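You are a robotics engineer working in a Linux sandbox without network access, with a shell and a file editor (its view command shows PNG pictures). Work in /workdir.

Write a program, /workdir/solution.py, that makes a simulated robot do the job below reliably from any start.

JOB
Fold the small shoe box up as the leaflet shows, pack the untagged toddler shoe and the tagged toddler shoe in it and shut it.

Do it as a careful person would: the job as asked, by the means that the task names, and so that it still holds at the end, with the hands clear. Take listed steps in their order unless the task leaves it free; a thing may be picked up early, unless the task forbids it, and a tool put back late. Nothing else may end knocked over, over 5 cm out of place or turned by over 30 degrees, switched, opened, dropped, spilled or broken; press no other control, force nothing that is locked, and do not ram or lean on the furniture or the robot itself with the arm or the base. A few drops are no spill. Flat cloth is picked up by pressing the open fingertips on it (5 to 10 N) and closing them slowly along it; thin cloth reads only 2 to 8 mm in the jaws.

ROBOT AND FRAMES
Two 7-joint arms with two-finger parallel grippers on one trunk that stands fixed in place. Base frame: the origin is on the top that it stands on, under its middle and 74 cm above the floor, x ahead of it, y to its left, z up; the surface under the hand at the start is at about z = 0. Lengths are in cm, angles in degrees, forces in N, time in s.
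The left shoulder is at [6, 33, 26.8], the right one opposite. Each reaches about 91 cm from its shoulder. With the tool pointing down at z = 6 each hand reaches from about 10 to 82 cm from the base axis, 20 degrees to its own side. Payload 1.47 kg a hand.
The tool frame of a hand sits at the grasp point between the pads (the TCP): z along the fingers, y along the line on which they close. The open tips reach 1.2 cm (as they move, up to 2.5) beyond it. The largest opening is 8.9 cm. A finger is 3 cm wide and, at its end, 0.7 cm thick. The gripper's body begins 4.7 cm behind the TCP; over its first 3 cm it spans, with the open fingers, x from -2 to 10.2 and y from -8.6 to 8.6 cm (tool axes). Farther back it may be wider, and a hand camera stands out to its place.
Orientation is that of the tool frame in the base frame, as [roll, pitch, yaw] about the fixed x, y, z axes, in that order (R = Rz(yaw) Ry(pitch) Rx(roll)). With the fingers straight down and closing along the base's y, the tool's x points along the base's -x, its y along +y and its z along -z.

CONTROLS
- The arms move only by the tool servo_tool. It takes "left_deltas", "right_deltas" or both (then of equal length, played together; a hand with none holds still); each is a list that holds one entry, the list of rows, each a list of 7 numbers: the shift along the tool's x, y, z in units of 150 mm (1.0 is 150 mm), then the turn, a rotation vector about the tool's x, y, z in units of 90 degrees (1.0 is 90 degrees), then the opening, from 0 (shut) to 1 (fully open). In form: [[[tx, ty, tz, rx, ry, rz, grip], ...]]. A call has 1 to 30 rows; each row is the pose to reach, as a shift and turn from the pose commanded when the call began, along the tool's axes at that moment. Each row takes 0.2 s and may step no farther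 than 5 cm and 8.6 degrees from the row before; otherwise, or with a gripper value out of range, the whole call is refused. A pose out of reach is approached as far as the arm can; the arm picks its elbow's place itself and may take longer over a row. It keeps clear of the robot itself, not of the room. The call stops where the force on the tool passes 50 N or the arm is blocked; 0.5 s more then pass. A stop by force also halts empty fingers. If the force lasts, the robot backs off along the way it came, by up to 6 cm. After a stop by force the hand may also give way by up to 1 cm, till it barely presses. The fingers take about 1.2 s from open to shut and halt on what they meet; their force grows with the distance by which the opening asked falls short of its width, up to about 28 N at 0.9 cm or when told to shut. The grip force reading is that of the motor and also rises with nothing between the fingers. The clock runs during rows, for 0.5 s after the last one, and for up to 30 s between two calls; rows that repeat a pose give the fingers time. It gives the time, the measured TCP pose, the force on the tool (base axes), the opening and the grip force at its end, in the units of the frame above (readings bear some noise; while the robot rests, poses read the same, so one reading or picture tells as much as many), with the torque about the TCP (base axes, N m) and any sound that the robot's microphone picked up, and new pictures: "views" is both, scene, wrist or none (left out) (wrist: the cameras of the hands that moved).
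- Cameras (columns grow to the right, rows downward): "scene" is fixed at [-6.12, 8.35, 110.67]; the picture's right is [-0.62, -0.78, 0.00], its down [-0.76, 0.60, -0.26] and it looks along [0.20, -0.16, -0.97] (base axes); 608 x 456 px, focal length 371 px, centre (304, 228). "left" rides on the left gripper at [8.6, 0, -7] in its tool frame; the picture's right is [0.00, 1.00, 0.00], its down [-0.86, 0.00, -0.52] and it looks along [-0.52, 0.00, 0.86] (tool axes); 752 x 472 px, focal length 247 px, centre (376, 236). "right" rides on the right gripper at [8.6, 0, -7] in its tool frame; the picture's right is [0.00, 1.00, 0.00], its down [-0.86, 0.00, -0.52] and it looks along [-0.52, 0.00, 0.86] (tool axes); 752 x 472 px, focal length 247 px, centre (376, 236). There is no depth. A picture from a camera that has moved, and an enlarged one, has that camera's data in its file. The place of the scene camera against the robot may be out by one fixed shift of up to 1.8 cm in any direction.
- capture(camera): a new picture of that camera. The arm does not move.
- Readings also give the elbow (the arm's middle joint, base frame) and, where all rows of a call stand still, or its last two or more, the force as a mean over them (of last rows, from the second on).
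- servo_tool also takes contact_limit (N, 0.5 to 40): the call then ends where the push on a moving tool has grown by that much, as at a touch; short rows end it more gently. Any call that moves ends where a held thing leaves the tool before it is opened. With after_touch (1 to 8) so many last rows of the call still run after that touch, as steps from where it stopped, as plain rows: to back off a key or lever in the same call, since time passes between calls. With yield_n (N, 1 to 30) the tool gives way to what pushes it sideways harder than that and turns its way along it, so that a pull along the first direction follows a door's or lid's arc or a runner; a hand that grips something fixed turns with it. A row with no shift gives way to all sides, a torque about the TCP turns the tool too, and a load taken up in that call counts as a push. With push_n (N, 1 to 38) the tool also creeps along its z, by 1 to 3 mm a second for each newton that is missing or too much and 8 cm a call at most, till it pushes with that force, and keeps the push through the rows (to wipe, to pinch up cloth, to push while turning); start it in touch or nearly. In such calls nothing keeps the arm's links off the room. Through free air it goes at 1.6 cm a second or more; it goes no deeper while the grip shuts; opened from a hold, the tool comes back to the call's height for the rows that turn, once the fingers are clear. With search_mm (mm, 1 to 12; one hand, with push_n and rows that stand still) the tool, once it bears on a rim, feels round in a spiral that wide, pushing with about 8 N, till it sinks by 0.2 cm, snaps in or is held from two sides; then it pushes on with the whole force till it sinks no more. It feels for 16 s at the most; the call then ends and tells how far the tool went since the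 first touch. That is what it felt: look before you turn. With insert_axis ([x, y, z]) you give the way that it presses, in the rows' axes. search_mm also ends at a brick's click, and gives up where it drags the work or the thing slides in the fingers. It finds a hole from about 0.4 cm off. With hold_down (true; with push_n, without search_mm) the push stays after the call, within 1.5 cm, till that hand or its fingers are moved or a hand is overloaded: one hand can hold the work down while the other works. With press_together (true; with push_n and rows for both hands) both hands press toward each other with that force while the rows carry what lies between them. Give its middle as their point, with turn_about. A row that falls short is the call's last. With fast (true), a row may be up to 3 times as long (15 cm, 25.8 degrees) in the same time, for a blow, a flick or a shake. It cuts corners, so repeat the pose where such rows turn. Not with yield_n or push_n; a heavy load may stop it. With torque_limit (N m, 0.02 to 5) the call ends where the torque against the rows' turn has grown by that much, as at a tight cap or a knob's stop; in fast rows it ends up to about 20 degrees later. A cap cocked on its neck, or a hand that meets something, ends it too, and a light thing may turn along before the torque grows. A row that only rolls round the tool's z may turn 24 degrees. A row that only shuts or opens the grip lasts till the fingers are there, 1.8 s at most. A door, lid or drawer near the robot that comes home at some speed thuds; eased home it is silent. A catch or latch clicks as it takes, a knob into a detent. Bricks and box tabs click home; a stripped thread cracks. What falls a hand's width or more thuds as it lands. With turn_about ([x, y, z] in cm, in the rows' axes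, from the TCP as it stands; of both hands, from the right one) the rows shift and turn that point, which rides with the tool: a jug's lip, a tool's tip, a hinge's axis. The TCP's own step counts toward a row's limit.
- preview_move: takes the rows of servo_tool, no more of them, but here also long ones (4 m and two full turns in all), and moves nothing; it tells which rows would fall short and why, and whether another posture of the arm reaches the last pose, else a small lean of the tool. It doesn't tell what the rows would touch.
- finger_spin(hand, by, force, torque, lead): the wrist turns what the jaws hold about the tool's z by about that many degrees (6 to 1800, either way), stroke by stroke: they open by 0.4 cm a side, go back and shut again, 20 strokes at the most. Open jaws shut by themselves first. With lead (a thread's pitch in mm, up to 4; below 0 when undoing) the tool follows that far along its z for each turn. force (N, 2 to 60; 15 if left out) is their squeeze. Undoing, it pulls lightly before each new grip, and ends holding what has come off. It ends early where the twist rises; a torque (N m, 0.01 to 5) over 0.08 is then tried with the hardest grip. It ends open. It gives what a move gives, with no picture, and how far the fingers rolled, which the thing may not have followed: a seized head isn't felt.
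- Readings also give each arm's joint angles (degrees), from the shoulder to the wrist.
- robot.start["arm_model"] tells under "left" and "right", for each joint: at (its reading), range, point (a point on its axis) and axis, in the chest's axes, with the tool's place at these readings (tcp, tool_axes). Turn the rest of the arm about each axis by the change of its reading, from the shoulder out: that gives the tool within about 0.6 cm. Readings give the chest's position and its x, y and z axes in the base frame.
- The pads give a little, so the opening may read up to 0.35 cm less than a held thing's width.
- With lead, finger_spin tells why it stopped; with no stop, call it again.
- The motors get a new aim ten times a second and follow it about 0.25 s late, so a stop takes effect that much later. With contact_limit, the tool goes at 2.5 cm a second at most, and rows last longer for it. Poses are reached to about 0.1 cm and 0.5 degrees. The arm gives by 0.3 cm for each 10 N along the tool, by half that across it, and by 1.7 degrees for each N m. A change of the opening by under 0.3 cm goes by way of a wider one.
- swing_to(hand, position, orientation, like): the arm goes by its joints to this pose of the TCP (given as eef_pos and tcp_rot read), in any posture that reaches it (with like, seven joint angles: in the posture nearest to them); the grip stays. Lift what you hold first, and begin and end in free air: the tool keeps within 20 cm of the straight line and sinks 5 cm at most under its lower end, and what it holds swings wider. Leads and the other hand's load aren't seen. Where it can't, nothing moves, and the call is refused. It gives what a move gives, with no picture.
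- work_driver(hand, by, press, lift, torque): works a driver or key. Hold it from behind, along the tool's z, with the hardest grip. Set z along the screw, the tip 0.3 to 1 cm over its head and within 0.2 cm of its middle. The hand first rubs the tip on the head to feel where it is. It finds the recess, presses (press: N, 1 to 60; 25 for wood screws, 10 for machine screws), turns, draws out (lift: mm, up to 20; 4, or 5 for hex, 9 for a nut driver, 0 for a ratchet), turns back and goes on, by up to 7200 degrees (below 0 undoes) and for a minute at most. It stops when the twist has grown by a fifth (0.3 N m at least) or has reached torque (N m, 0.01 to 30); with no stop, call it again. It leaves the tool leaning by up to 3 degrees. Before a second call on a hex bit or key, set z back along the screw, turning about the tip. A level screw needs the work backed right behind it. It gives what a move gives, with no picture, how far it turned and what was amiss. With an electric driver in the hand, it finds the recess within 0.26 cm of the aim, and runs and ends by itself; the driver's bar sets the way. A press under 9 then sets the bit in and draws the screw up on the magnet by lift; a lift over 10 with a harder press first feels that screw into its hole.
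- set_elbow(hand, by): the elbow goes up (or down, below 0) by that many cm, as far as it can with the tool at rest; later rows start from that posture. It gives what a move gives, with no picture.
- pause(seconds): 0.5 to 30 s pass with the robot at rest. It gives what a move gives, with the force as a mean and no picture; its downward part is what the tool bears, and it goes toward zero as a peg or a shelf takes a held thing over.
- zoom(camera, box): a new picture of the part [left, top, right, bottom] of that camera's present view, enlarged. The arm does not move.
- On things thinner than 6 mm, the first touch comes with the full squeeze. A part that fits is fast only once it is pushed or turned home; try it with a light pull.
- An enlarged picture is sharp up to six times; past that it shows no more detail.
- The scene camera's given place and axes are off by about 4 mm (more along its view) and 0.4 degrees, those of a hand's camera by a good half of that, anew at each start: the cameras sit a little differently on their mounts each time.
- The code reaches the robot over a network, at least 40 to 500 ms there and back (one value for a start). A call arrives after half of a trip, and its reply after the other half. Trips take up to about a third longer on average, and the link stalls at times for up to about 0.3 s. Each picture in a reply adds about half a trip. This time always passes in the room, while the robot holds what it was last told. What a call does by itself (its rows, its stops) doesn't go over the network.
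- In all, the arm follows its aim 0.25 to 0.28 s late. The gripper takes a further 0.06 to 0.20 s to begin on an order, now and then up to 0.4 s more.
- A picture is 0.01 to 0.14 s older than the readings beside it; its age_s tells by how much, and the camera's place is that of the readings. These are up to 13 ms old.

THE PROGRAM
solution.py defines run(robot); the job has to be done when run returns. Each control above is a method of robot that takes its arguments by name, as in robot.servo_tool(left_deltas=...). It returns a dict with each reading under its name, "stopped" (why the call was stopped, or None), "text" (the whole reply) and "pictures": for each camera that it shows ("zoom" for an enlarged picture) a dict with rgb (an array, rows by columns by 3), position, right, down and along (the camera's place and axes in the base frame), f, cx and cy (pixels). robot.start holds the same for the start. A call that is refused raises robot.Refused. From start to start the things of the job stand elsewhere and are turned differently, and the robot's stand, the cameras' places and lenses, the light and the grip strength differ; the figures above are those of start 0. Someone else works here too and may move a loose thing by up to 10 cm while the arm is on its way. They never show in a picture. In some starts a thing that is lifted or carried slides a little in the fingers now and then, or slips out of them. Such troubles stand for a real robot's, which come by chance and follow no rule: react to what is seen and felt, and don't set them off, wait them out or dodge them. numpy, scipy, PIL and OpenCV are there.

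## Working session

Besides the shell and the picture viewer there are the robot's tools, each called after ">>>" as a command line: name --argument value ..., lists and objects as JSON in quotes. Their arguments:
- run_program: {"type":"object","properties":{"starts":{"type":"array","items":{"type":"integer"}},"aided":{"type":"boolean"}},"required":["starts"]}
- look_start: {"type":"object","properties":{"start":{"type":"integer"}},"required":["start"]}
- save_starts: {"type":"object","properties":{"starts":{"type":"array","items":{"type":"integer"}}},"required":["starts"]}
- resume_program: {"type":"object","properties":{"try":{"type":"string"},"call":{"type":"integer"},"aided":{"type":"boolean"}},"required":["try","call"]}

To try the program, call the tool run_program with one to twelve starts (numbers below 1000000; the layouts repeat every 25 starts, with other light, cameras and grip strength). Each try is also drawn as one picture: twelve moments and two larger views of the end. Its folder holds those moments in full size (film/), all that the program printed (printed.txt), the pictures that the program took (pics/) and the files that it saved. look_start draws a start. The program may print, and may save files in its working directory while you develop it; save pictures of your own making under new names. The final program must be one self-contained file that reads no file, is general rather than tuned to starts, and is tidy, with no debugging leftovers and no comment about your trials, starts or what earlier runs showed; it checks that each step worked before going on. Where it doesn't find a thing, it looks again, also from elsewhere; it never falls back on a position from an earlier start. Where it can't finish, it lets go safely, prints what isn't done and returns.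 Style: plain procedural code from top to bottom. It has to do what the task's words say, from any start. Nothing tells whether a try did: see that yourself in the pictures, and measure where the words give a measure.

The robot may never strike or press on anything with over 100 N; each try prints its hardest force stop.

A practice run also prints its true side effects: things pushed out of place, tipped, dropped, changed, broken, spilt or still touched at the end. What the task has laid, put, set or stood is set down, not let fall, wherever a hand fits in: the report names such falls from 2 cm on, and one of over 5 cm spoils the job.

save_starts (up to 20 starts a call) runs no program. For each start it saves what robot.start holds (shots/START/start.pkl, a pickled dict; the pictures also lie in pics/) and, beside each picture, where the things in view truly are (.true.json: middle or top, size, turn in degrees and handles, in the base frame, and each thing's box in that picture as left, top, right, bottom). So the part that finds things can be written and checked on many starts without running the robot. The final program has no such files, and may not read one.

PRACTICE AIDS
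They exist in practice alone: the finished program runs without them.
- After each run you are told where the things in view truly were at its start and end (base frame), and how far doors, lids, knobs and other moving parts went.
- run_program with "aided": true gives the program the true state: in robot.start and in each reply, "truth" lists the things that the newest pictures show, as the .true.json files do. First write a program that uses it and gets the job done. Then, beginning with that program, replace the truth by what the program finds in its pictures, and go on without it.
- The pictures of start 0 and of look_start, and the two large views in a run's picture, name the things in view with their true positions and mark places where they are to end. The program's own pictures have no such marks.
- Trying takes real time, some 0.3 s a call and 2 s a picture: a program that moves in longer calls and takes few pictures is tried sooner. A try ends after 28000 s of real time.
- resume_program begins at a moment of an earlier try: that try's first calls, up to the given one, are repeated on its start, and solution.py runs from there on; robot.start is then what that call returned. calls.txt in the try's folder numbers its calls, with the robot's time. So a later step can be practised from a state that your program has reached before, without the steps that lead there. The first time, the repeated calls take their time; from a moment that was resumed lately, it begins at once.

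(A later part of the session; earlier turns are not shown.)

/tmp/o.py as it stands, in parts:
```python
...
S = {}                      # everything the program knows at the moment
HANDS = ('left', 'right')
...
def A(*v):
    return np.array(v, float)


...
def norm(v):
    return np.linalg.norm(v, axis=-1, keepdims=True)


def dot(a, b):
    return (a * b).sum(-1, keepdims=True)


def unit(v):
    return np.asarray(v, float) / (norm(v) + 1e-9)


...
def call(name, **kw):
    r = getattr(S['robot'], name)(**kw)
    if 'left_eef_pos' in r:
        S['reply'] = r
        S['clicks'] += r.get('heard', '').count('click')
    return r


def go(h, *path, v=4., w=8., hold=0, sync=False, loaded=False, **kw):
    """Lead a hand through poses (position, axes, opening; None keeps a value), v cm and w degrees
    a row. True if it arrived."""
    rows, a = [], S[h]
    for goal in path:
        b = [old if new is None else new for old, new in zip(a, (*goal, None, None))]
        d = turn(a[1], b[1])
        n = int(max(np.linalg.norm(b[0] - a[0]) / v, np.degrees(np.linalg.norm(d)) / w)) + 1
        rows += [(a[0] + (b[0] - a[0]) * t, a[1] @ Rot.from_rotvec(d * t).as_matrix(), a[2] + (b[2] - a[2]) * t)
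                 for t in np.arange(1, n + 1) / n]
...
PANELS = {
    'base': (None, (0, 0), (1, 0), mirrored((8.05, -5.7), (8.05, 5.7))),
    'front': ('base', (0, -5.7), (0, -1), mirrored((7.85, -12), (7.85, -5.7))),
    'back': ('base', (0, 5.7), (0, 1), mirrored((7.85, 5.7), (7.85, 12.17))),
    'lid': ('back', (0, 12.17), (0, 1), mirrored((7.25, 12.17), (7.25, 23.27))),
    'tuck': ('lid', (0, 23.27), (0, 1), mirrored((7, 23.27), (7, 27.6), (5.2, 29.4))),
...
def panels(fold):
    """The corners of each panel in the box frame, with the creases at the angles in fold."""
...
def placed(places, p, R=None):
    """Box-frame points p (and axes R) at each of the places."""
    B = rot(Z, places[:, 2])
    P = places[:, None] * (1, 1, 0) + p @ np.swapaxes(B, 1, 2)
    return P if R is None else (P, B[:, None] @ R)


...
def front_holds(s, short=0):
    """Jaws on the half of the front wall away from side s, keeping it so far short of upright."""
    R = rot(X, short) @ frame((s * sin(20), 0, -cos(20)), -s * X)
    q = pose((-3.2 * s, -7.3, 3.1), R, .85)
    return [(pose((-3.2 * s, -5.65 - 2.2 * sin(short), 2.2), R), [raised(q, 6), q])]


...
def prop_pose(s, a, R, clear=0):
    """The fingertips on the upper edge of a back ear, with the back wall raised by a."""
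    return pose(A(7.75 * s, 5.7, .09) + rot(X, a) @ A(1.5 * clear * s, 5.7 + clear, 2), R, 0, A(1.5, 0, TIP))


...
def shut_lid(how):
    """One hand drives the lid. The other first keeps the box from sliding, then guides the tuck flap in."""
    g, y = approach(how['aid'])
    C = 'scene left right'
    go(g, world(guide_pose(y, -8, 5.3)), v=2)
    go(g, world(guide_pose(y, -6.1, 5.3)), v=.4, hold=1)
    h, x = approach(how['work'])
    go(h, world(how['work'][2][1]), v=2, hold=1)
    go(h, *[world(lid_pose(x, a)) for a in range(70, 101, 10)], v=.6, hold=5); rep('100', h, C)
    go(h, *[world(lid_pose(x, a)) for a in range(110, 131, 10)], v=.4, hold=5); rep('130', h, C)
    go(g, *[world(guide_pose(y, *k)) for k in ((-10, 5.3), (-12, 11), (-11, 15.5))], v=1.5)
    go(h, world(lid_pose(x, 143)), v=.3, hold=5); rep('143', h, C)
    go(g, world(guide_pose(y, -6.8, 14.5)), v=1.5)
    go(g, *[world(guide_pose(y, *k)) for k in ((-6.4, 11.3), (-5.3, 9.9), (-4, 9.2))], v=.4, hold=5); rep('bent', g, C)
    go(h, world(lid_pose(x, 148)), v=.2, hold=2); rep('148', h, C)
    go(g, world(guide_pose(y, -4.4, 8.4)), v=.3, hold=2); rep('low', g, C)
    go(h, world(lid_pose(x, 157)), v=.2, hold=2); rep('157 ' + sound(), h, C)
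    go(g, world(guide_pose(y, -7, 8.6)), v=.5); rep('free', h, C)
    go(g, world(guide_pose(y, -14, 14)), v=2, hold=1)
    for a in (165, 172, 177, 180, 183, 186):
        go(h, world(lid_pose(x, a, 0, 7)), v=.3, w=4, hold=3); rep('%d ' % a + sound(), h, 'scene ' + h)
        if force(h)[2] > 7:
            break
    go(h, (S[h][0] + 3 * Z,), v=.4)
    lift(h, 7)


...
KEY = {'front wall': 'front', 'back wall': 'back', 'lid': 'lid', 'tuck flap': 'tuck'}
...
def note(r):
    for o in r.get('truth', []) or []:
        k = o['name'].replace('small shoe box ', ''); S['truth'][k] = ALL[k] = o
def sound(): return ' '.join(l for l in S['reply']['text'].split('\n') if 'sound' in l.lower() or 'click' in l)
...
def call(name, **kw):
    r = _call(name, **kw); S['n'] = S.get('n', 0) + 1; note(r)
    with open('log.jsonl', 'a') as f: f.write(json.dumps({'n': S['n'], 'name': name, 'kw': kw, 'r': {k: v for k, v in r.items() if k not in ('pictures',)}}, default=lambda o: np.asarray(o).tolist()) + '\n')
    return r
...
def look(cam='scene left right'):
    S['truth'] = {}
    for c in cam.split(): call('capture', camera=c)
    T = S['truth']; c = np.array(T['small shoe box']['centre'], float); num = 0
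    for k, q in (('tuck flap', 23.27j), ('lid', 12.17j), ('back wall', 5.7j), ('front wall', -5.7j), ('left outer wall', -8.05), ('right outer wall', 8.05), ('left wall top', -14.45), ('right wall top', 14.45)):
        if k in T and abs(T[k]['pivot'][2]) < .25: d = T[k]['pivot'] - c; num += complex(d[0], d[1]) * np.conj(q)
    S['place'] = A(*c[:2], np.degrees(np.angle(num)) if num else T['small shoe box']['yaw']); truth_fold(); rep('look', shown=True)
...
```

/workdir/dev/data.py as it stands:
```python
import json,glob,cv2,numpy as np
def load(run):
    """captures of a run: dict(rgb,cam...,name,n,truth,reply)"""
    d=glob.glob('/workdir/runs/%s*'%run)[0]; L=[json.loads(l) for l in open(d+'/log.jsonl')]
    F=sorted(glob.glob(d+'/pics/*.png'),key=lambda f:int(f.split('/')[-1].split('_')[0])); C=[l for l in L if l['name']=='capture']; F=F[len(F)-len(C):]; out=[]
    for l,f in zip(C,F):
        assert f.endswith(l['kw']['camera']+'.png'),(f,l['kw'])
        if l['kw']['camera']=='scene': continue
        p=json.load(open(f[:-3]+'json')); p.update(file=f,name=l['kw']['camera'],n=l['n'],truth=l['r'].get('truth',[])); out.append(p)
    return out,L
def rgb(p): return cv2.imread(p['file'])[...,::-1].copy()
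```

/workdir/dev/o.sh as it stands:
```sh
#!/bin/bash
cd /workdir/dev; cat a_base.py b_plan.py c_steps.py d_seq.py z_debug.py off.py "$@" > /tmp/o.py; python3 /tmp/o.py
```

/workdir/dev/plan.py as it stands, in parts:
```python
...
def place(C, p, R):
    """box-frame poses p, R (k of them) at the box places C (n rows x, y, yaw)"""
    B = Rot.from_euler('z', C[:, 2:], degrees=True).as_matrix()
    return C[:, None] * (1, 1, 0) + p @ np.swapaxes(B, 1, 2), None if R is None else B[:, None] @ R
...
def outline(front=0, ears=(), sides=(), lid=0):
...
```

View /workdir/m.png

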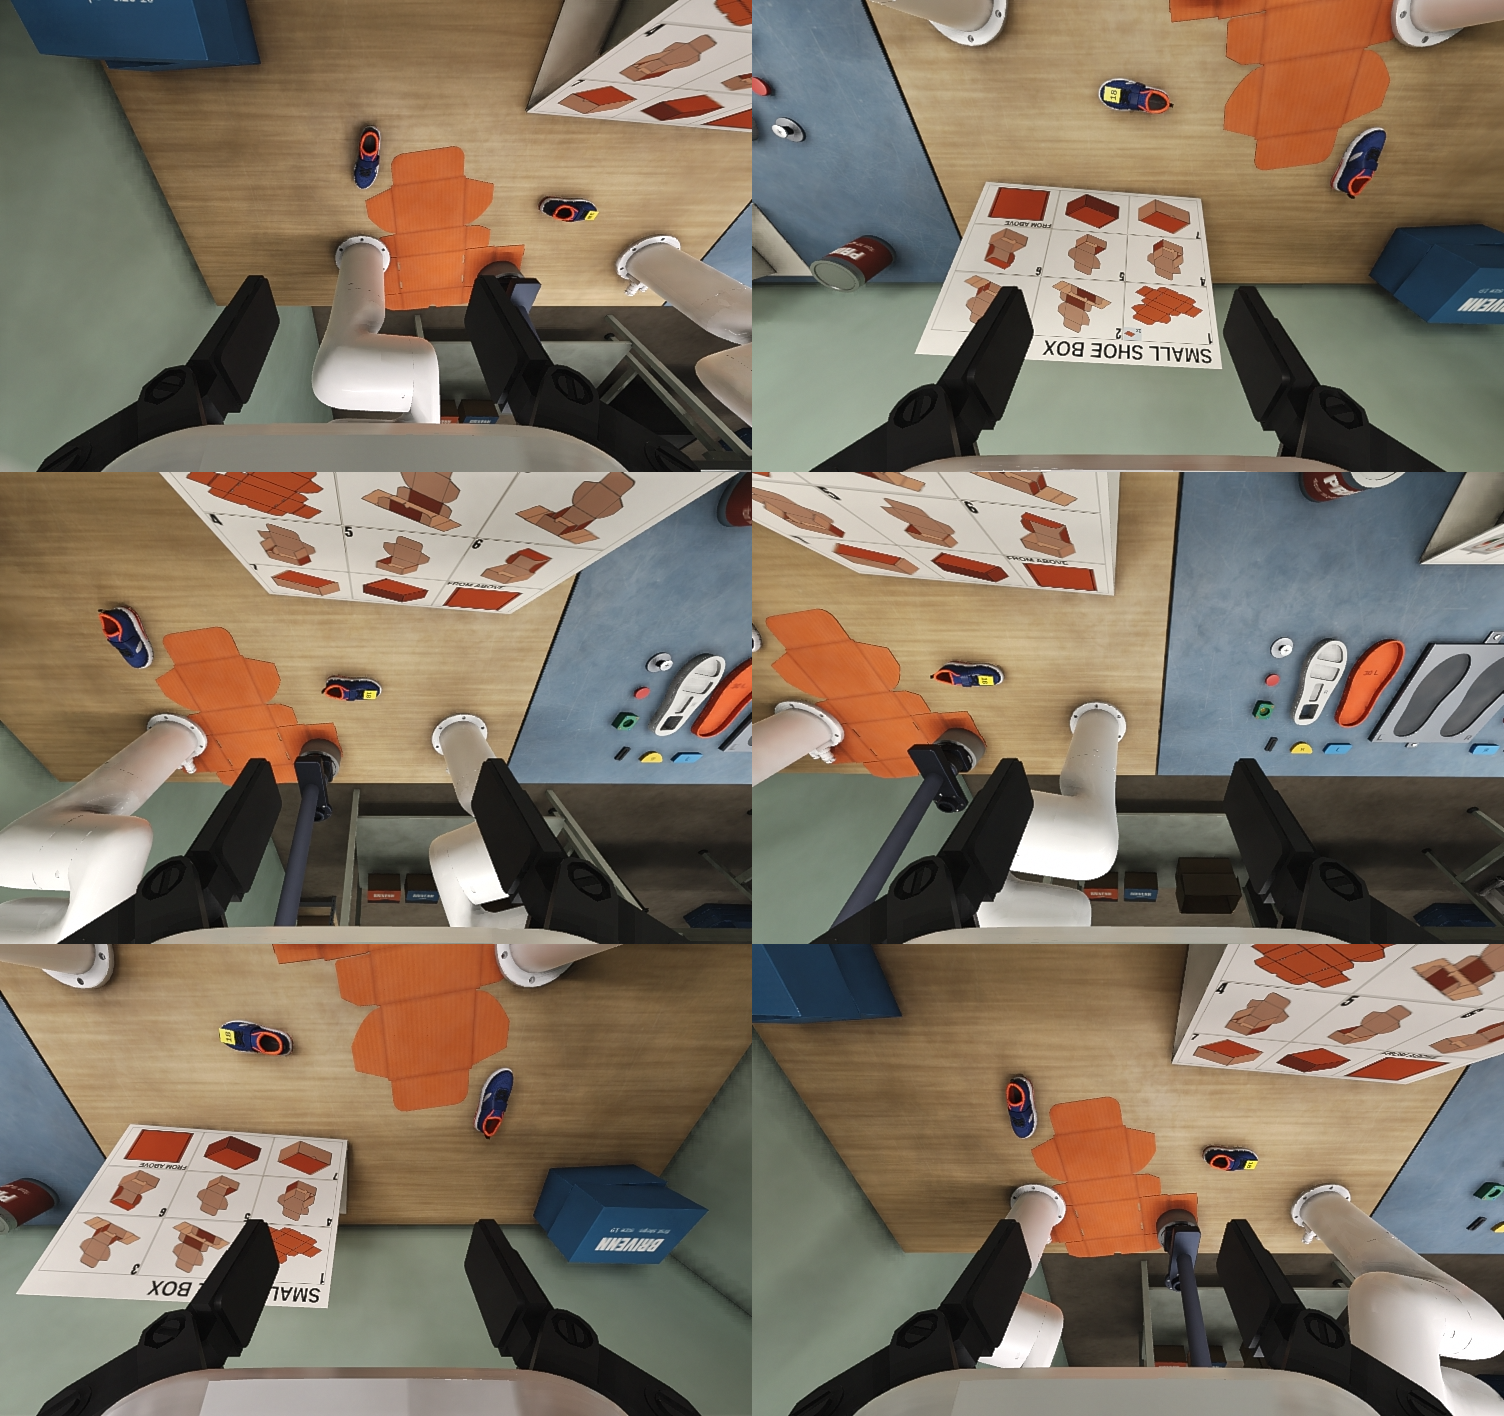

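```bash
cd /workdir; python3 - <<'E'
import sys; sys.path.insert(0,'dev')
from data import *
C,L=load('053')
print(len(C))
ims=[]
for p in C[:32]:
    im=cv2.resize(cv2.imread(p['file']),None,fx=.5,fy=.5,interpolation=cv2.INTER_AREA); cv2.putText(im,'%d %s'%(p['n'],p['name']),(4,14),0,.45,(255,255,0)); ims.append(im)
M=np.vstack([np.hstack(ims[i:i+4]) for i in range(0,24,4)])
cv2.imwrite('m.png',M)
E
```

```text
93
```

View /workdir/m.png

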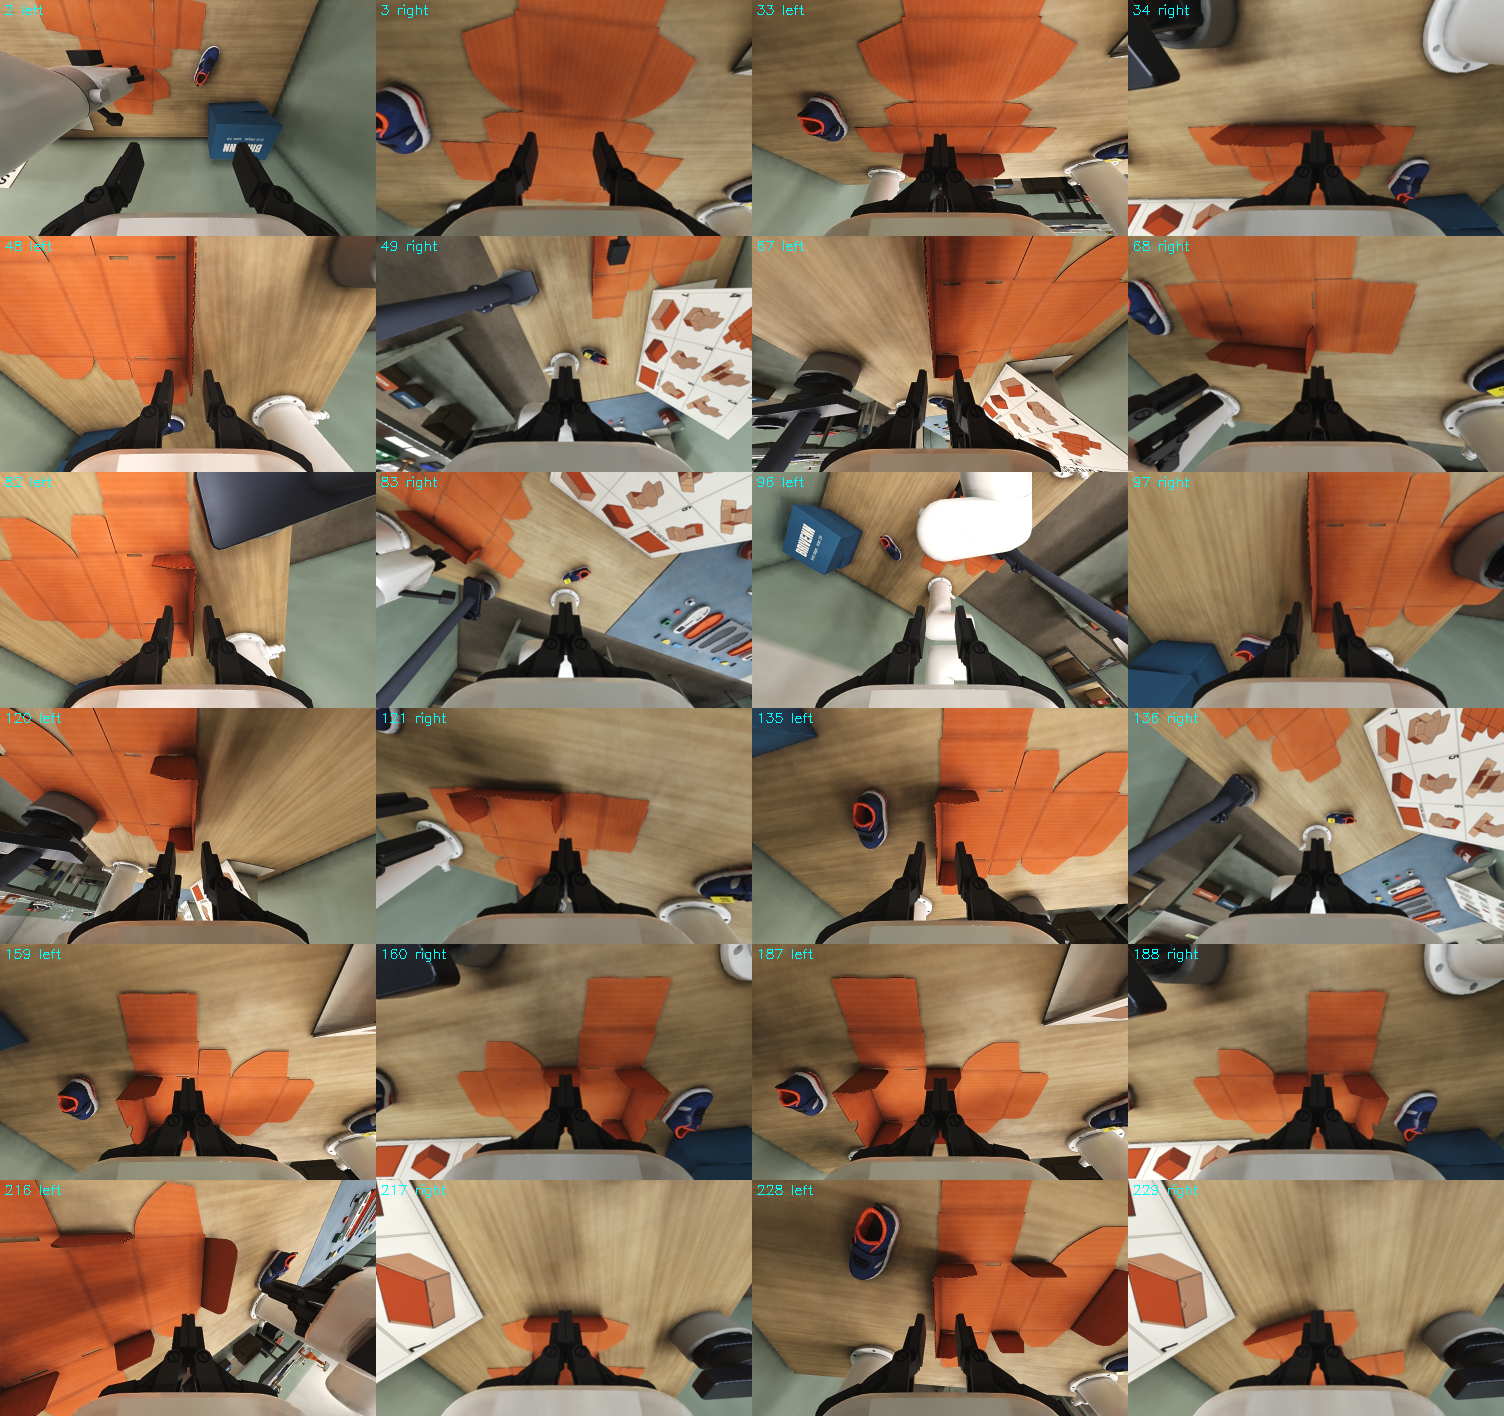

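```bash
cd /workdir; cat > /tmp/lab.py <<'E'
import sys; sys.path.insert(0,'/workdir/dev')
from data import *
import pickle,glob
def chroma(im):
    L=np.log(im.astype(np.float32)+8); return L[...,0]-L[...,1],L[...,1]-L[...,2],L[...,0]
def labels(im):
    a,b,v=chroma(cv2.GaussianBlur(im,(0,0),.7))
    w=(a>.03)&(a<.35)&(b>.15)&(b<.7)&(v>4)
    a0,b0=np.median(a[w]),np.median(b[w])
    warm=(b>b0*.5)&(a>a0-.13)&(v>3.4)
    card=warm&(a>a0+.24); table=warm&~card
    return card,table,a0,b0
P=[]
for r in '056_start0 056_start1 056_start3 056_start5 056_start6 056_start8'.split():
    C,L=load(r); P+=[C[0],C[1]]
ims=[]
for p in P:
    im=rgb(p); card,table,a0,b0=labels(im); print(p['file'][-30:],round(a0,2),round(b0,2))
    o=im.copy()//2; o[card]=(255,0,255); o[table]=(0,200,0)
    ims+= [cv2.resize(x[...,::-1],None,fx=.5,fy=.5,interpolation=cv2.INTER_AREA) for x in (im,o)]
cv2.imwrite('/workdir/m.png',np.vstack([np.hstack(ims[i:i+4]) for i in range(0,24,4)]))
E
python3 /tmp/lab.py
```

```text
s/056_start0/pics/006_left.png 0.16 0.27
/056_start0/pics/011_right.png 0.17 0.33
s/056_start1/pics/007_left.png 0.08 0.24
/056_start1/pics/009_right.png 0.09 0.28
s/056_start3/pics/007_left.png 0.19 0.29
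/056_start3/pics/009_right.png 0.17 0.3
s/056_start5/pics/003_left.png 0.16 0.3
/056_start5/pics/006_right.png 0.13 0.31
s/056_start6/pics/006_left.png 0.17 0.27
/056_start6/pics/008_right.png 0.15 0.26
s/056_start8/pics/006_left.png 0.13 0.26
/056_start8/pics/011_right.png 0.13 0.3
```

View /workdir/m.png

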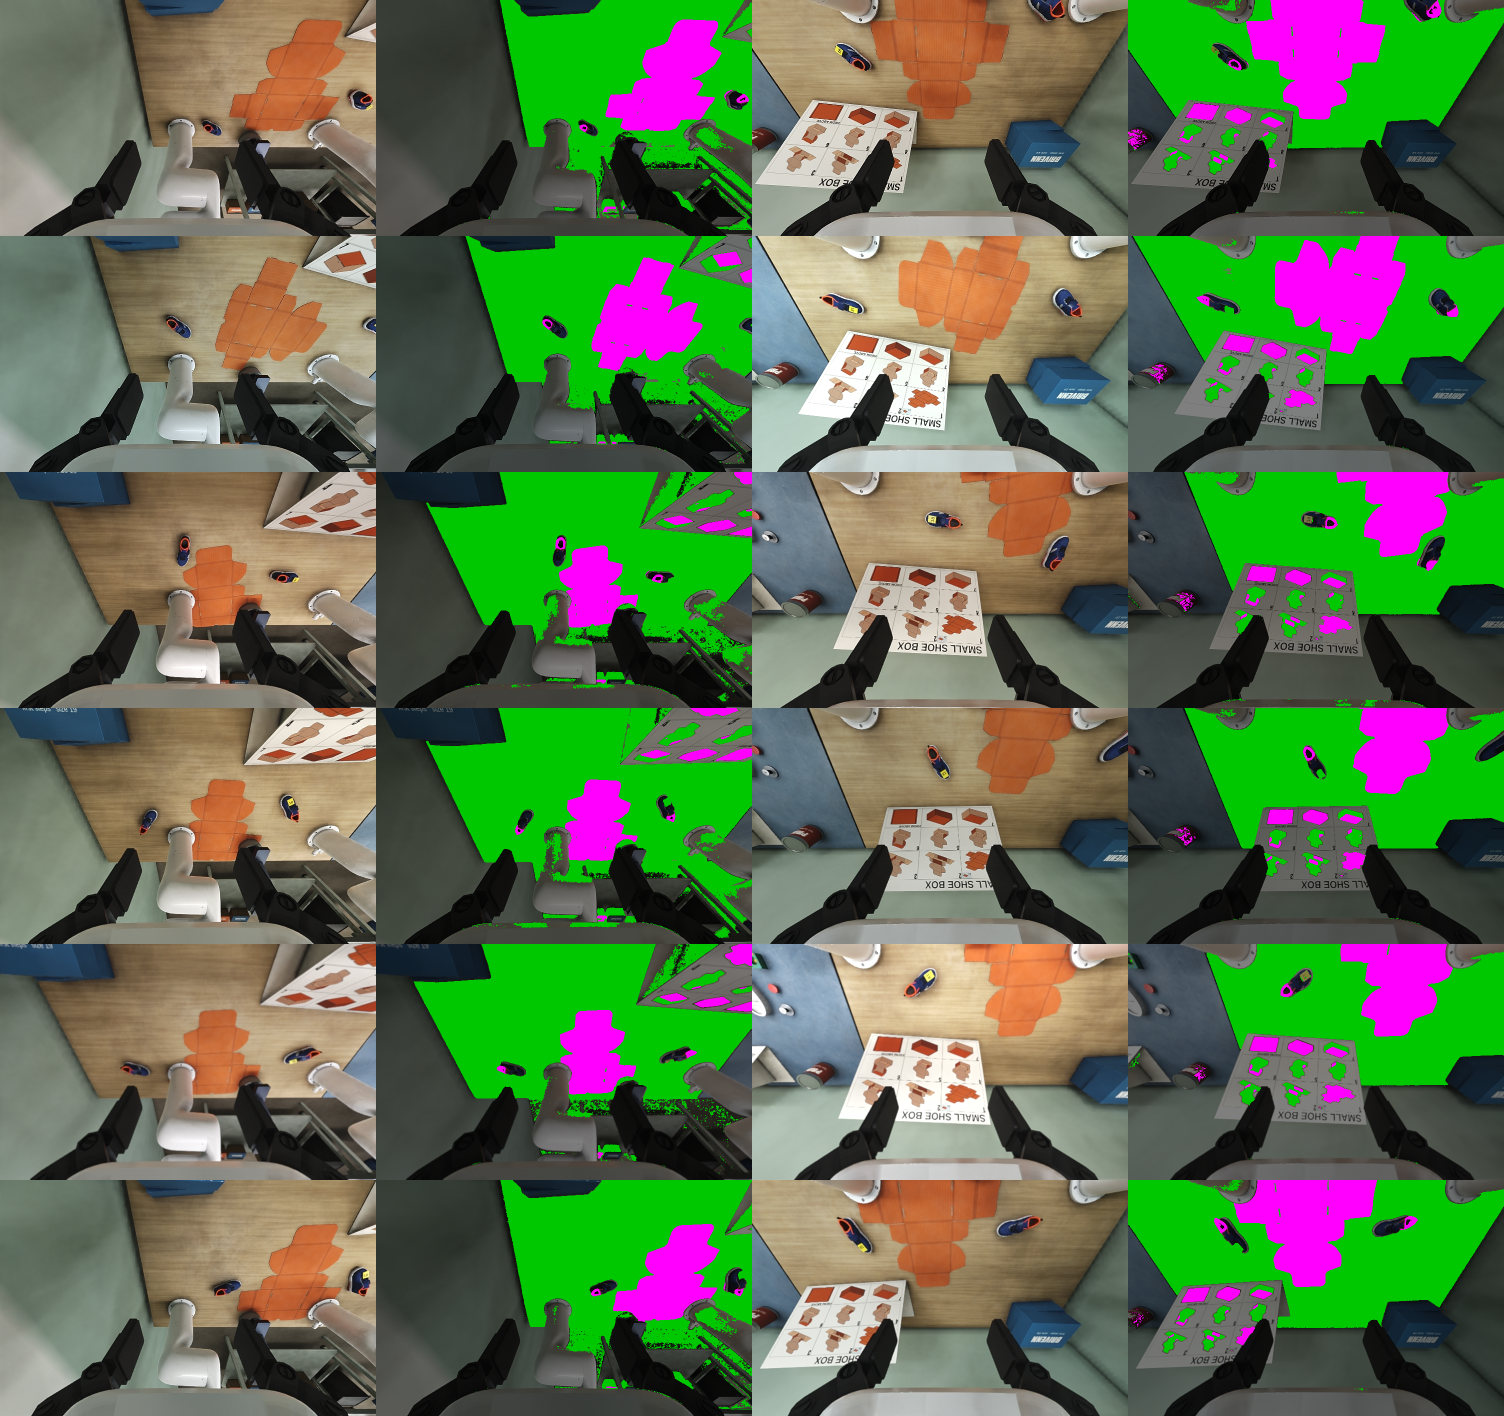

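```bash
cd /workdir/dev; cat > vd.py <<'E'
import sys; sys.path.insert(0,'/workdir/dev')
from data import *
def pic(p):
    d=dict(p); d['rgb']=rgb(p); return d
def true_state(C,n,fold=None):
    """truth place and fold from the captures near call n"""
    T={}
    for p in C:
        if abs(p['n']-n)<=2:
            for o in p['truth']: T[o['name'].replace('small shoe box ','')]=o
    c=np.array(T['small shoe box']['centre'],float); num=0
    for k,q in (('tuck flap', 23.27j), ('lid', 12.17j), ('back wall', 5.7j), ('front wall', -5.7j), ('left outer wall', -8.05), ('right outer wall', 8.05), ('left wall top', -14.45), ('right wall top', 14.45)):
        if k in T and abs(T[k]['pivot'][2])<.25: d=T[k]['pivot']-c; num+=complex(d[0],d[1])*np.conj(q)
    fold={} if fold is None else fold
    fold.update({KEY[k]:o['now'] for k,o in T.items() if k in KEY})
    return A(*c[:2],np.degrees(np.angle(num)) if num else T['small shoe box']['yaw']),fold,T
def proj(p,P):
    d=(P-A(*p['position']))@A(p['right'],p['down'],p['along']).T
    return d[...,:2]/d[...,2:]*p['f']+(p['cx'],p['cy'])
E
cat > t9.py <<'E'
out=[]
C,L=load('053')
for n in (3,159):
    p=pic([p for p in C if p['n']==n][0]); place,fold,T=true_state(C,n); print(place,{k:v for k,v in p.items() if k not in('rgb','truth')})
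    k=22; U,V=np.meshgrid(np.arange(-23,23,1/k),np.arange(31,-14,-1/k)); P=placed(place[None],np.c_[U.ravel(),V.ravel(),U.ravel()*0+.17])[0]
    m=(proj(p,P)-.5).reshape(*U.shape,2).astype(np.float32); im=cv2.remap(p['rgb'],m,None,cv2.INTER_CUBIC)[...,::-1].copy()
    for c in panels({}).values(): cv2.polylines(im,[np.int32(np.c_[(c[:,0]+23)*k,(31-c[:,1])*k])],True,(255,255,0),1)
    out.append(im)
cv2.imwrite('/workdir/m.png',np.hstack(out))
E
./o.sh vd.py t9.py
```

```text
[ 23.6    8.3  -96.94] {'position': [44.57, 8.01, 15.18], 'right': [-0.0149, -0.9999, -0.0002], 'down': [-0.8562, 0.0126, 0.5165], 'along': [-0.5165, 0.0079, -0.8563], 'f': 246.6, 'cx': 376.0, 'cy': 236.0, 'age_s': 0.05, 'file': '/workdir/runs/053_start10/pics/060_right.png', 'name': 'right', 'n': 3}
[ 30.2  13.8 169.9] {'position': [50.6, 6.03, 18.63], 'right': [-0.1718, -0.9851, -0.0039], 'down': [-0.8445, 0.1452, 0.5155], 'along': [-0.5072, 0.0919, -0.8569], 'f': 246.6, 'cx': 376.0, 'cy': 236.0, 'age_s': 0.048, 'file': '/workdir/runs/053_start10/pics/241_left.png', 'name': 'left', 'n': 159}
```

View /workdir/m.png

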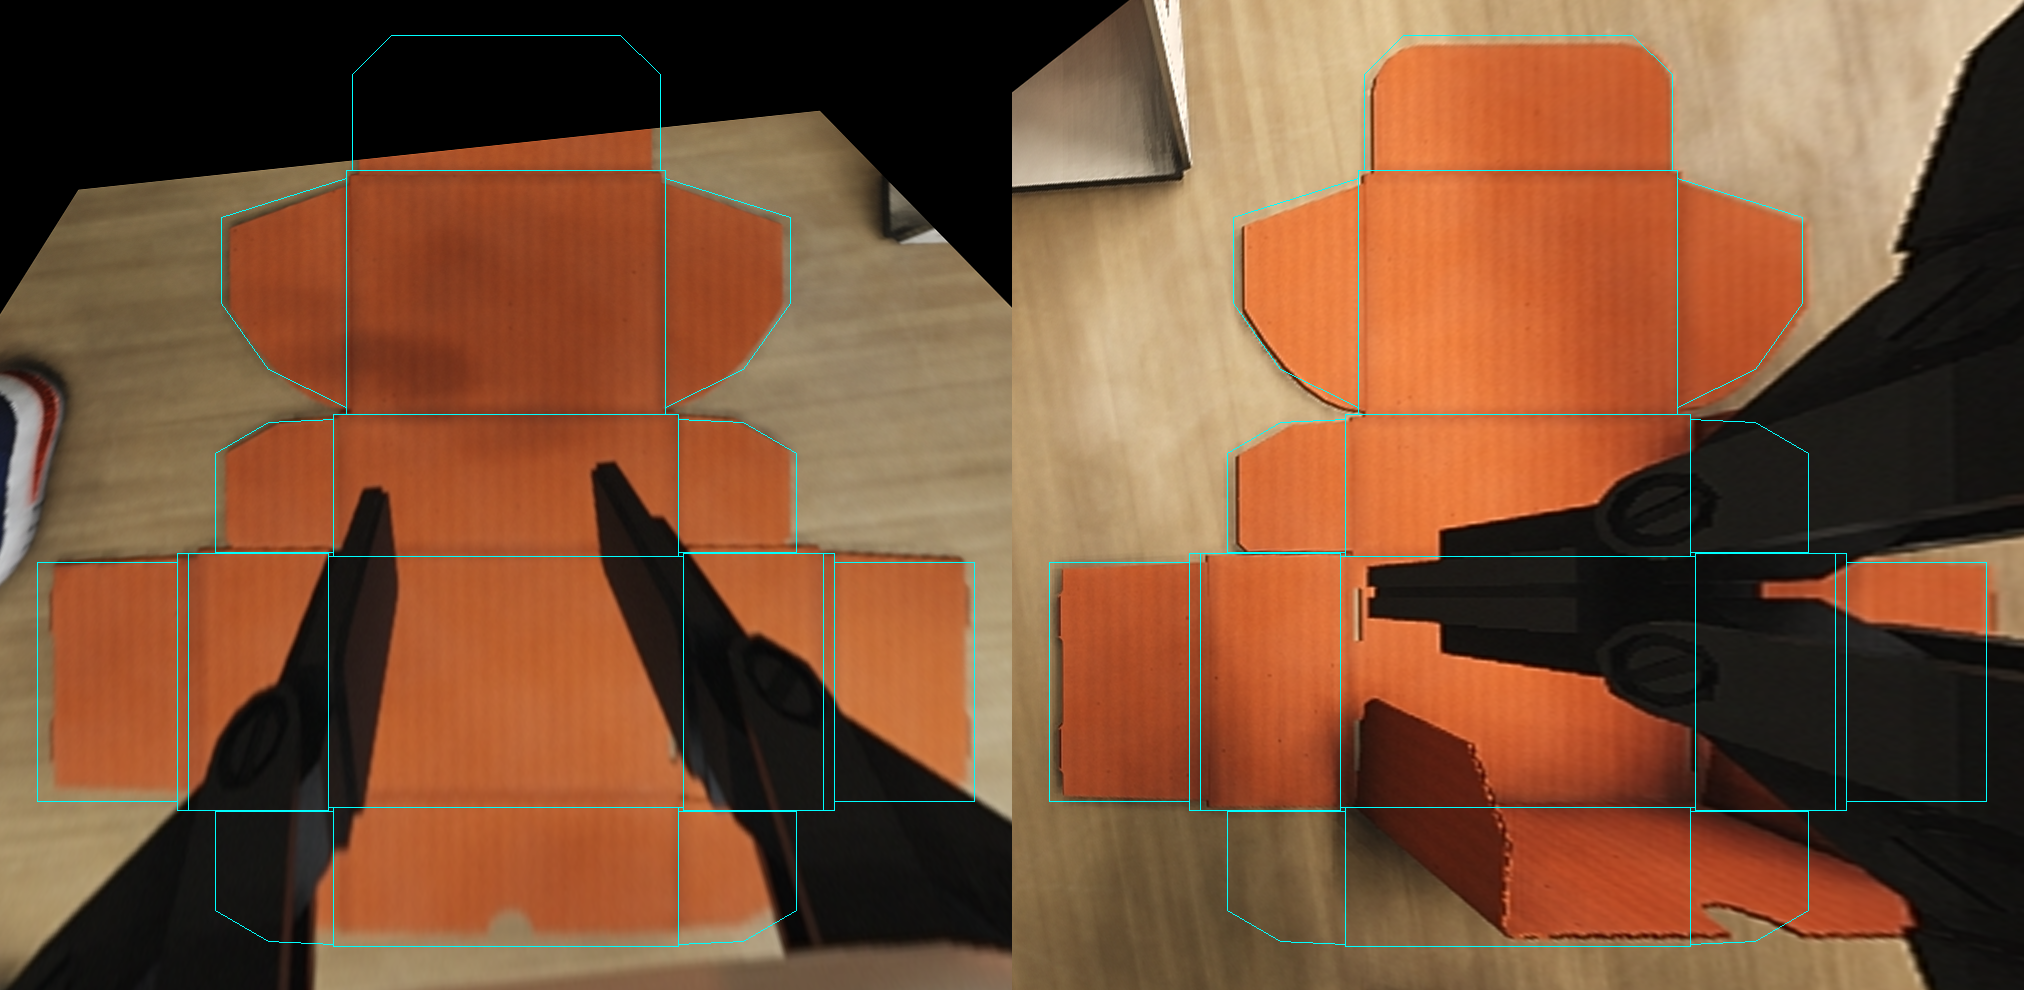

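```bash
cd /workdir/dev
cat > v_see.py <<'E'


# ---------------------------------------------------------------- pictures

def blur(image, sigma=1):
    return cv2.GaussianBlur(image.astype(np.float32), (0, 0), sigma)


def opened(mask, size):
    return cv2.morphologyEx(mask.astype(np.uint8), cv2.MORPH_OPEN, np.ones((size, size), np.uint8)) > 0


def blobs(mask, least):
    _, index, stats, _ = cv2.connectedComponentsWithStats(mask.astype(np.uint8), connectivity=4)
    return [index == k for k in np.argsort(-stats[:, 4]) if k and stats[k, 4] >= least]


def labelled(name, picture):
    """A picture's camera and its maps of card, table, shoe and tag, told apart by hue."""
    red, green, blue = np.log(blur(picture['rgb'][:415 if name in HANDS else None], .7) + 8).transpose(2, 0, 1)
    a, b = red - green, green - blue
    wood = (a > .03) & (a < .35) & (b > .15) & (b < .7) & (red > 4)
    a0, b0 = (np.median(a[wood]), np.median(b[wood])) if wood.mean() > .02 else (.15, .3)
    warm = (b > b0 / 2) & (a > a0 - .13) & (red > 3.2)
    card = warm & (a > a0 + .24)
    maps = dict(card=card, table=warm & ~card, shade=red, blue=(b < b0 - .45) & (blue > 3.2), tag=(a < a0 - .04) & (b > b0 + .15) & (red > 4.5))
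    return dict({k: blur(m) for k, m in maps.items()}, name=name, eye=A(*picture['position']), f=picture['f'],
                axes=A(picture['right'], picture['down'], picture['along']), centre=A(picture['cx'], picture['cy']) - .5)


def snap(name):
    return labelled(name, call('capture', camera=name)['pictures'][name])


def project(view, P, mounts=None):
    """Pixels of points, and the pixels per cm there. The mounts are the hand cameras' shifts and turns."""
    d = (P - view['eye']) @ view['axes'].T
    if view['name'] in HANDS:
        mount = (S['mounts'] if mounts is None else mounts).reshape(2, 6)[HANDS.index(view['name'])]
        d = d + mount[:3] + np.cross(np.radians(mount[3:]), d)
    scale = view['f'] / np.maximum(d[..., 2:], 1)
    return d[..., :2] * scale + view['centre'], scale


def read(image, pixels):
    i = np.rint(pixels).astype(int) + 1
    return np.pad(image, 1)[np.clip(i[..., 1], 0, image.shape[0] + 1), np.clip(i[..., 0], 0, image.shape[1] + 1)]


def outline_samples():
    """Weights that turn the panels' corners into points along their edges and into the edges' directions."""
    corners = np.eye(sum(len(p[3]) for p in PANELS.values()))
    points, along, owner, first = [], [], [], 0
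    for k, (*_, outline) in enumerate(PANELS.values()):
        for i in range(len(outline)):
            j = (i + 1) % len(outline)
            length = np.linalg.norm(outline[j] - outline[i])
            n, way = int(length / .7) + 1, corners[first + j] - corners[first + i]
            points += [corners[first + i] + way * (m + .5) / n for m in range(n)]
            along += [way / length] * n
            owner += [k + 1] * n
        first += len(outline)
    return A(*points), A(*along), np.array(owner)


EDGES, ALONG, OWNER = outline_samples()


def corners_at(place, fold):
    return placed(place[None], np.concatenate([*panels(fold).values()]))[0]


def painted(view, corners, mounts=None):
    """Which panel each pixel would show (0 for none)."""
    P = EDGES @ corners
    pixels = project(view, P, mounts)[0]
    image = np.zeros(view['card'].shape, np.uint8)
    middles = {k: P[OWNER == k].mean(0) for k in range(1, len(PANELS) + 1)}
    for k in sorted(middles, key=lambda k: (middles[k][2] > .5, -np.linalg.norm(middles[k] - view['eye']))):
        cv2.fillPoly(image, [np.int32(pixels[OWNER == k] * 16)], k, shift=4)
    return image


def matches(view, corners, mounts, span):
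    """Seek the card's edges within span cm of the model's. Gives the samples found, their normals and their
    offsets in pixels, and how many samples of the silhouette the picture contradicts."""
    P, image = EDGES @ corners, painted(view, corners, mounts)
    pixels, scale = project(view, P, mounts)
    normal = unit(project(view, P + .1 * ALONG @ corners, mounts)[0] - pixels)[:, ::-1] * (1, -1)
    normal[read(image, pixels + 2 * normal) == OWNER] *= -1
    beyond = read(image, pixels + 3 * normal)
    k = np.flatnonzero((read(image, pixels - 2 * normal) == OWNER) & (beyond != OWNER) & ((beyond == 0) | (P[:, 2] > 1)))
    step = np.maximum(span * scale[k] / 12, .5)
    line = pixels[k, None] + (step * np.arange(-15, 16))[..., None] * normal[k, None]
    card, table, shade = (cv2.remap(view[m], np.float32(line), None, cv2.INTER_LINEAR) if len(k) else line[..., 0] for m in ('card', 'table', 'shade'))
    rim = beyond[k, None] == 0
    inner = card[:, 4:-2] * np.tanh(3 * np.abs(shade[:, 4:-2] - shade[:, 2:-4]))
    score = card[:, 2:-4] * np.where(rim, table[:, 4:-2], inner) * np.where(rim, card[:, :-6] * table[:, 6:], 1)
    best = np.argmax(score * (1 - np.linspace(-.6, .6, 25) ** 2), 1)
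    found = score[np.arange(len(k)), best] > .35
    wrong = rim[:, 0] & ((table[:, 3] > .7) | (card[:, -4] > .7))
    return k[found], normal[k[found]], ((best - 12) * step[:, 0])[found], rim[found, 0], wrong.sum()


def fit(views, place, fold, spans=(2, 1.5, 1, .7, .5, .5), calibrate=False):
    """Adjust the box's place, its bent creases and perhaps the cameras' mounts to the edges in the views."""
    names = [k for k in fold if fold[k]]
    x = start = np.r_[place, [fold[k] for k in names], S['mounts']]
    n = 3 + len(names)
    prior = np.diag(np.r_[.1, .1, .01, [.04] * len(names), [1e6] * 12])
    if calibrate:
        prior[n:, n:] = S['mounts known']

    def corners_of(x):
        return corners_at(x[:3], dict(zip(names, x[3:n])))
    for span in spans:
        trials = [x, *(x + .01 * np.eye(len(x))[:None if calibrate else n])]
        corners = [corners_of(t) for t in trials[:n + 1]]
        corners += corners[:1] * (len(trials) - n - 1)
        known, pull, right, wrong = prior.copy(), prior @ (start - x), 0, 0
        for view in views:
            k, normal, offset, rim, bad = matches(view, corners[0], x[n:], span)
            moved = A(*[dot(project(view, EDGES[k] @ c, t[n:])[0], normal)[:, 0] for c, t in zip(corners, trials)])
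            J = np.pad((moved[1:] - moved[0]).T / .01, ((0, 0), (0, len(x) + 1 - len(trials))))
            scale = project(view, EDGES[k] @ corners[0], x[n:])[1][:, 0]
            weight = np.where(rim, 1, .4) / (2 + (.2 * scale) ** 2) / (1 + (offset / (1 + .3 * span * scale)) ** 2) ** 2
            known, pull = known + J.T * weight @ J, pull + J.T * weight @ offset
            right, wrong = right + rim.sum(), wrong + bad
        x = x + np.linalg.solve(known, pull)
    spread = np.linalg.inv(known)
    return dict(place=x[:3], fold=dict(zip(names, x[3:n])), mounts=x[n:], known=np.linalg.inv(spread[n:, n:]), right=right, wrong=wrong,
                doubt=np.sqrt(np.diag(spread)[:3] @ (1, 1, .04)))


def misfit(views, place, fold):
    """How badly evenly shaded panels at this place and fold would paint the views."""
    corners, cost = corners_at(place, fold), 0
    for view in views:
        index, card, table, shade = (m[::2, ::2].ravel() for m in (painted(view, corners), view['card'], view['table'], view['shade']))
        level = np.bincount(index, card * shade) / (np.bincount(index, card) + 1e-6)
        cost += np.where(index > 0, table + card * np.minimum(np.abs(shade - level[index]), .6), card).sum()
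    return cost
E
cat > t10.py <<'E'
S['mounts']=np.zeros(12); S['mounts known']=np.diag([25.]*12)
def show(views,place,fold,name='m'):
    out=[]
    for v in views:
        im=v['rgb'][...,::-1].copy(); c=corners_at(place,fold); px=project(v,EDGES@c)[0]
        k,nrm,off,rim,_=matches(v,c,None,.5)
        for q in px: cv2.circle(im,tuple(np.int32(np.rint(q))),0,(255,255,0))
        for q,n,o,r in zip(px[k],nrm,off,rim): cv2.circle(im,tuple(np.int32(np.rint(q+n*o))),1,(0,255,0) if r else (255,0,0))
        out.append(im)
    out+=[out[0]*0]*(len(out)%2)
    cv2.imwrite('/workdir/%s.png'%name,np.vstack([np.hstack(out[i:i+2]) for i in range(0,len(out),2)]))
def V(p): p=pic(p); return dict(labelled(p['name'],p),rgb=p['rgb'],n=p['n'])
if __name__=='__main__' and len(sys.argv)<9:
  for r in '056_start0 056_start1 056_start3 056_start5 056_start6 056_start8'.split():
    C,L=load(r); views=[V(p) for p in C]; place=true_state(C,C[1]['n'])[0]; S['mounts']=np.zeros(12)
    t=time.time(); f=fit(views,place+(1,-1,3),{}); g=fit(views,f['place'],{},(1,.7,.5,.5),True)
    print(r,place,f['place']-place,f['right'],f['wrong'],g['place']-place,g['right'],g['wrong'],'%.2f %.2f %.1fs'%(f['doubt'],g['doubt'],time.time()-t)); print('   ',g['mounts'],np.sqrt(np.diag(np.linalg.inv(g['known']))))
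  S['mounts']=g['mounts']; show(views,g['place'],{})
E
./o.sh v_see.py vd.py t10.py
```

```text
056_start0 [ 17.5   -9.6  -91.64] [-0.05 -0.03  0.2 ] 892 32 [0.03 0.01 0.09] 891 30 0.03 0.04 0.2s
    [ 0.13  0.11  0.11 -0.07  0.02  0.13  0.05 -0.1   0.31  0.05 -0.22 -0.22] [0.11 0.14 0.12 0.12 0.11 0.12 0.09 0.1  0.05 0.11 0.09 0.08]
056_start1 [ 24.3    4.8  169.34] [ 0.1   0.05 -0.17] 1335 48 [-0.01  0.09 -0.16] 1351 42 0.03 0.03 0.2s
    [ 0.08 -0.16  0.34  0.25 -0.01 -0.03 -0.05 -0.13  0.37  0.14  0.04  0.01] [0.07 0.1  0.05 0.11 0.07 0.06 0.07 0.09 0.05 0.1  0.07 0.06]
056_start3 [  1.4   16.4  -81.86] [-0.25  0.22 -0.09] 810 91 [-0.23  0.15 -0.12] 802 89 0.05 0.06 0.2s
    [-0.12 -0.31 -0.01 -0.06  0.01 -0.14  0.04  0.16 -0.26  0.01  0.12 -0.02] [0.12 0.11 0.07 0.11 0.12 0.11 0.09 0.1  0.06 0.11 0.06 0.05]
056_start5 [  2.5   16.7  -93.23] [0.09 0.04 0.2 ] 809 105 [-0.12 -0.09  0.19] 814 91 0.06 0.06 0.2s
    [-0.14 -0.05  0.28  0.01 -0.11 -0.12 -0.   -0.26  0.03  0.2  -0.29  0.09] [0.12 0.11 0.07 0.11 0.13 0.11 0.09 0.1  0.06 0.11 0.07 0.05]
056_start6 [  4.7   18.1  -88.04] [-0.19 -0.05  0.31] 877 87 [-0.23  0.11  0.25] 881 82 0.04 0.06 0.2s
    [ 0.04  0.08  0.38  0.08  0.02 -0.15  0.25  0.23  0.38  0.14 -0.13  0.03] [0.12 0.11 0.07 0.11 0.13 0.1  0.08 0.1  0.06 0.11 0.06 0.05]
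056_start8 [ 11.3  -14.2  -87.73] [-0.15 -0.16  0.  ] 703 33 [-0.14 -0.09 -0.01] 707 33 0.05 0.05 0.2s
    [ 0.14  0.07  0.22 -0.09 -0.05  0.04  0.14 -0.11  0.46  0.1   0.05  0.14] [0.12 0.14 0.14 0.13 0.12 0.12 0.1  0.11 0.06 0.11 0.11 0.09]
```

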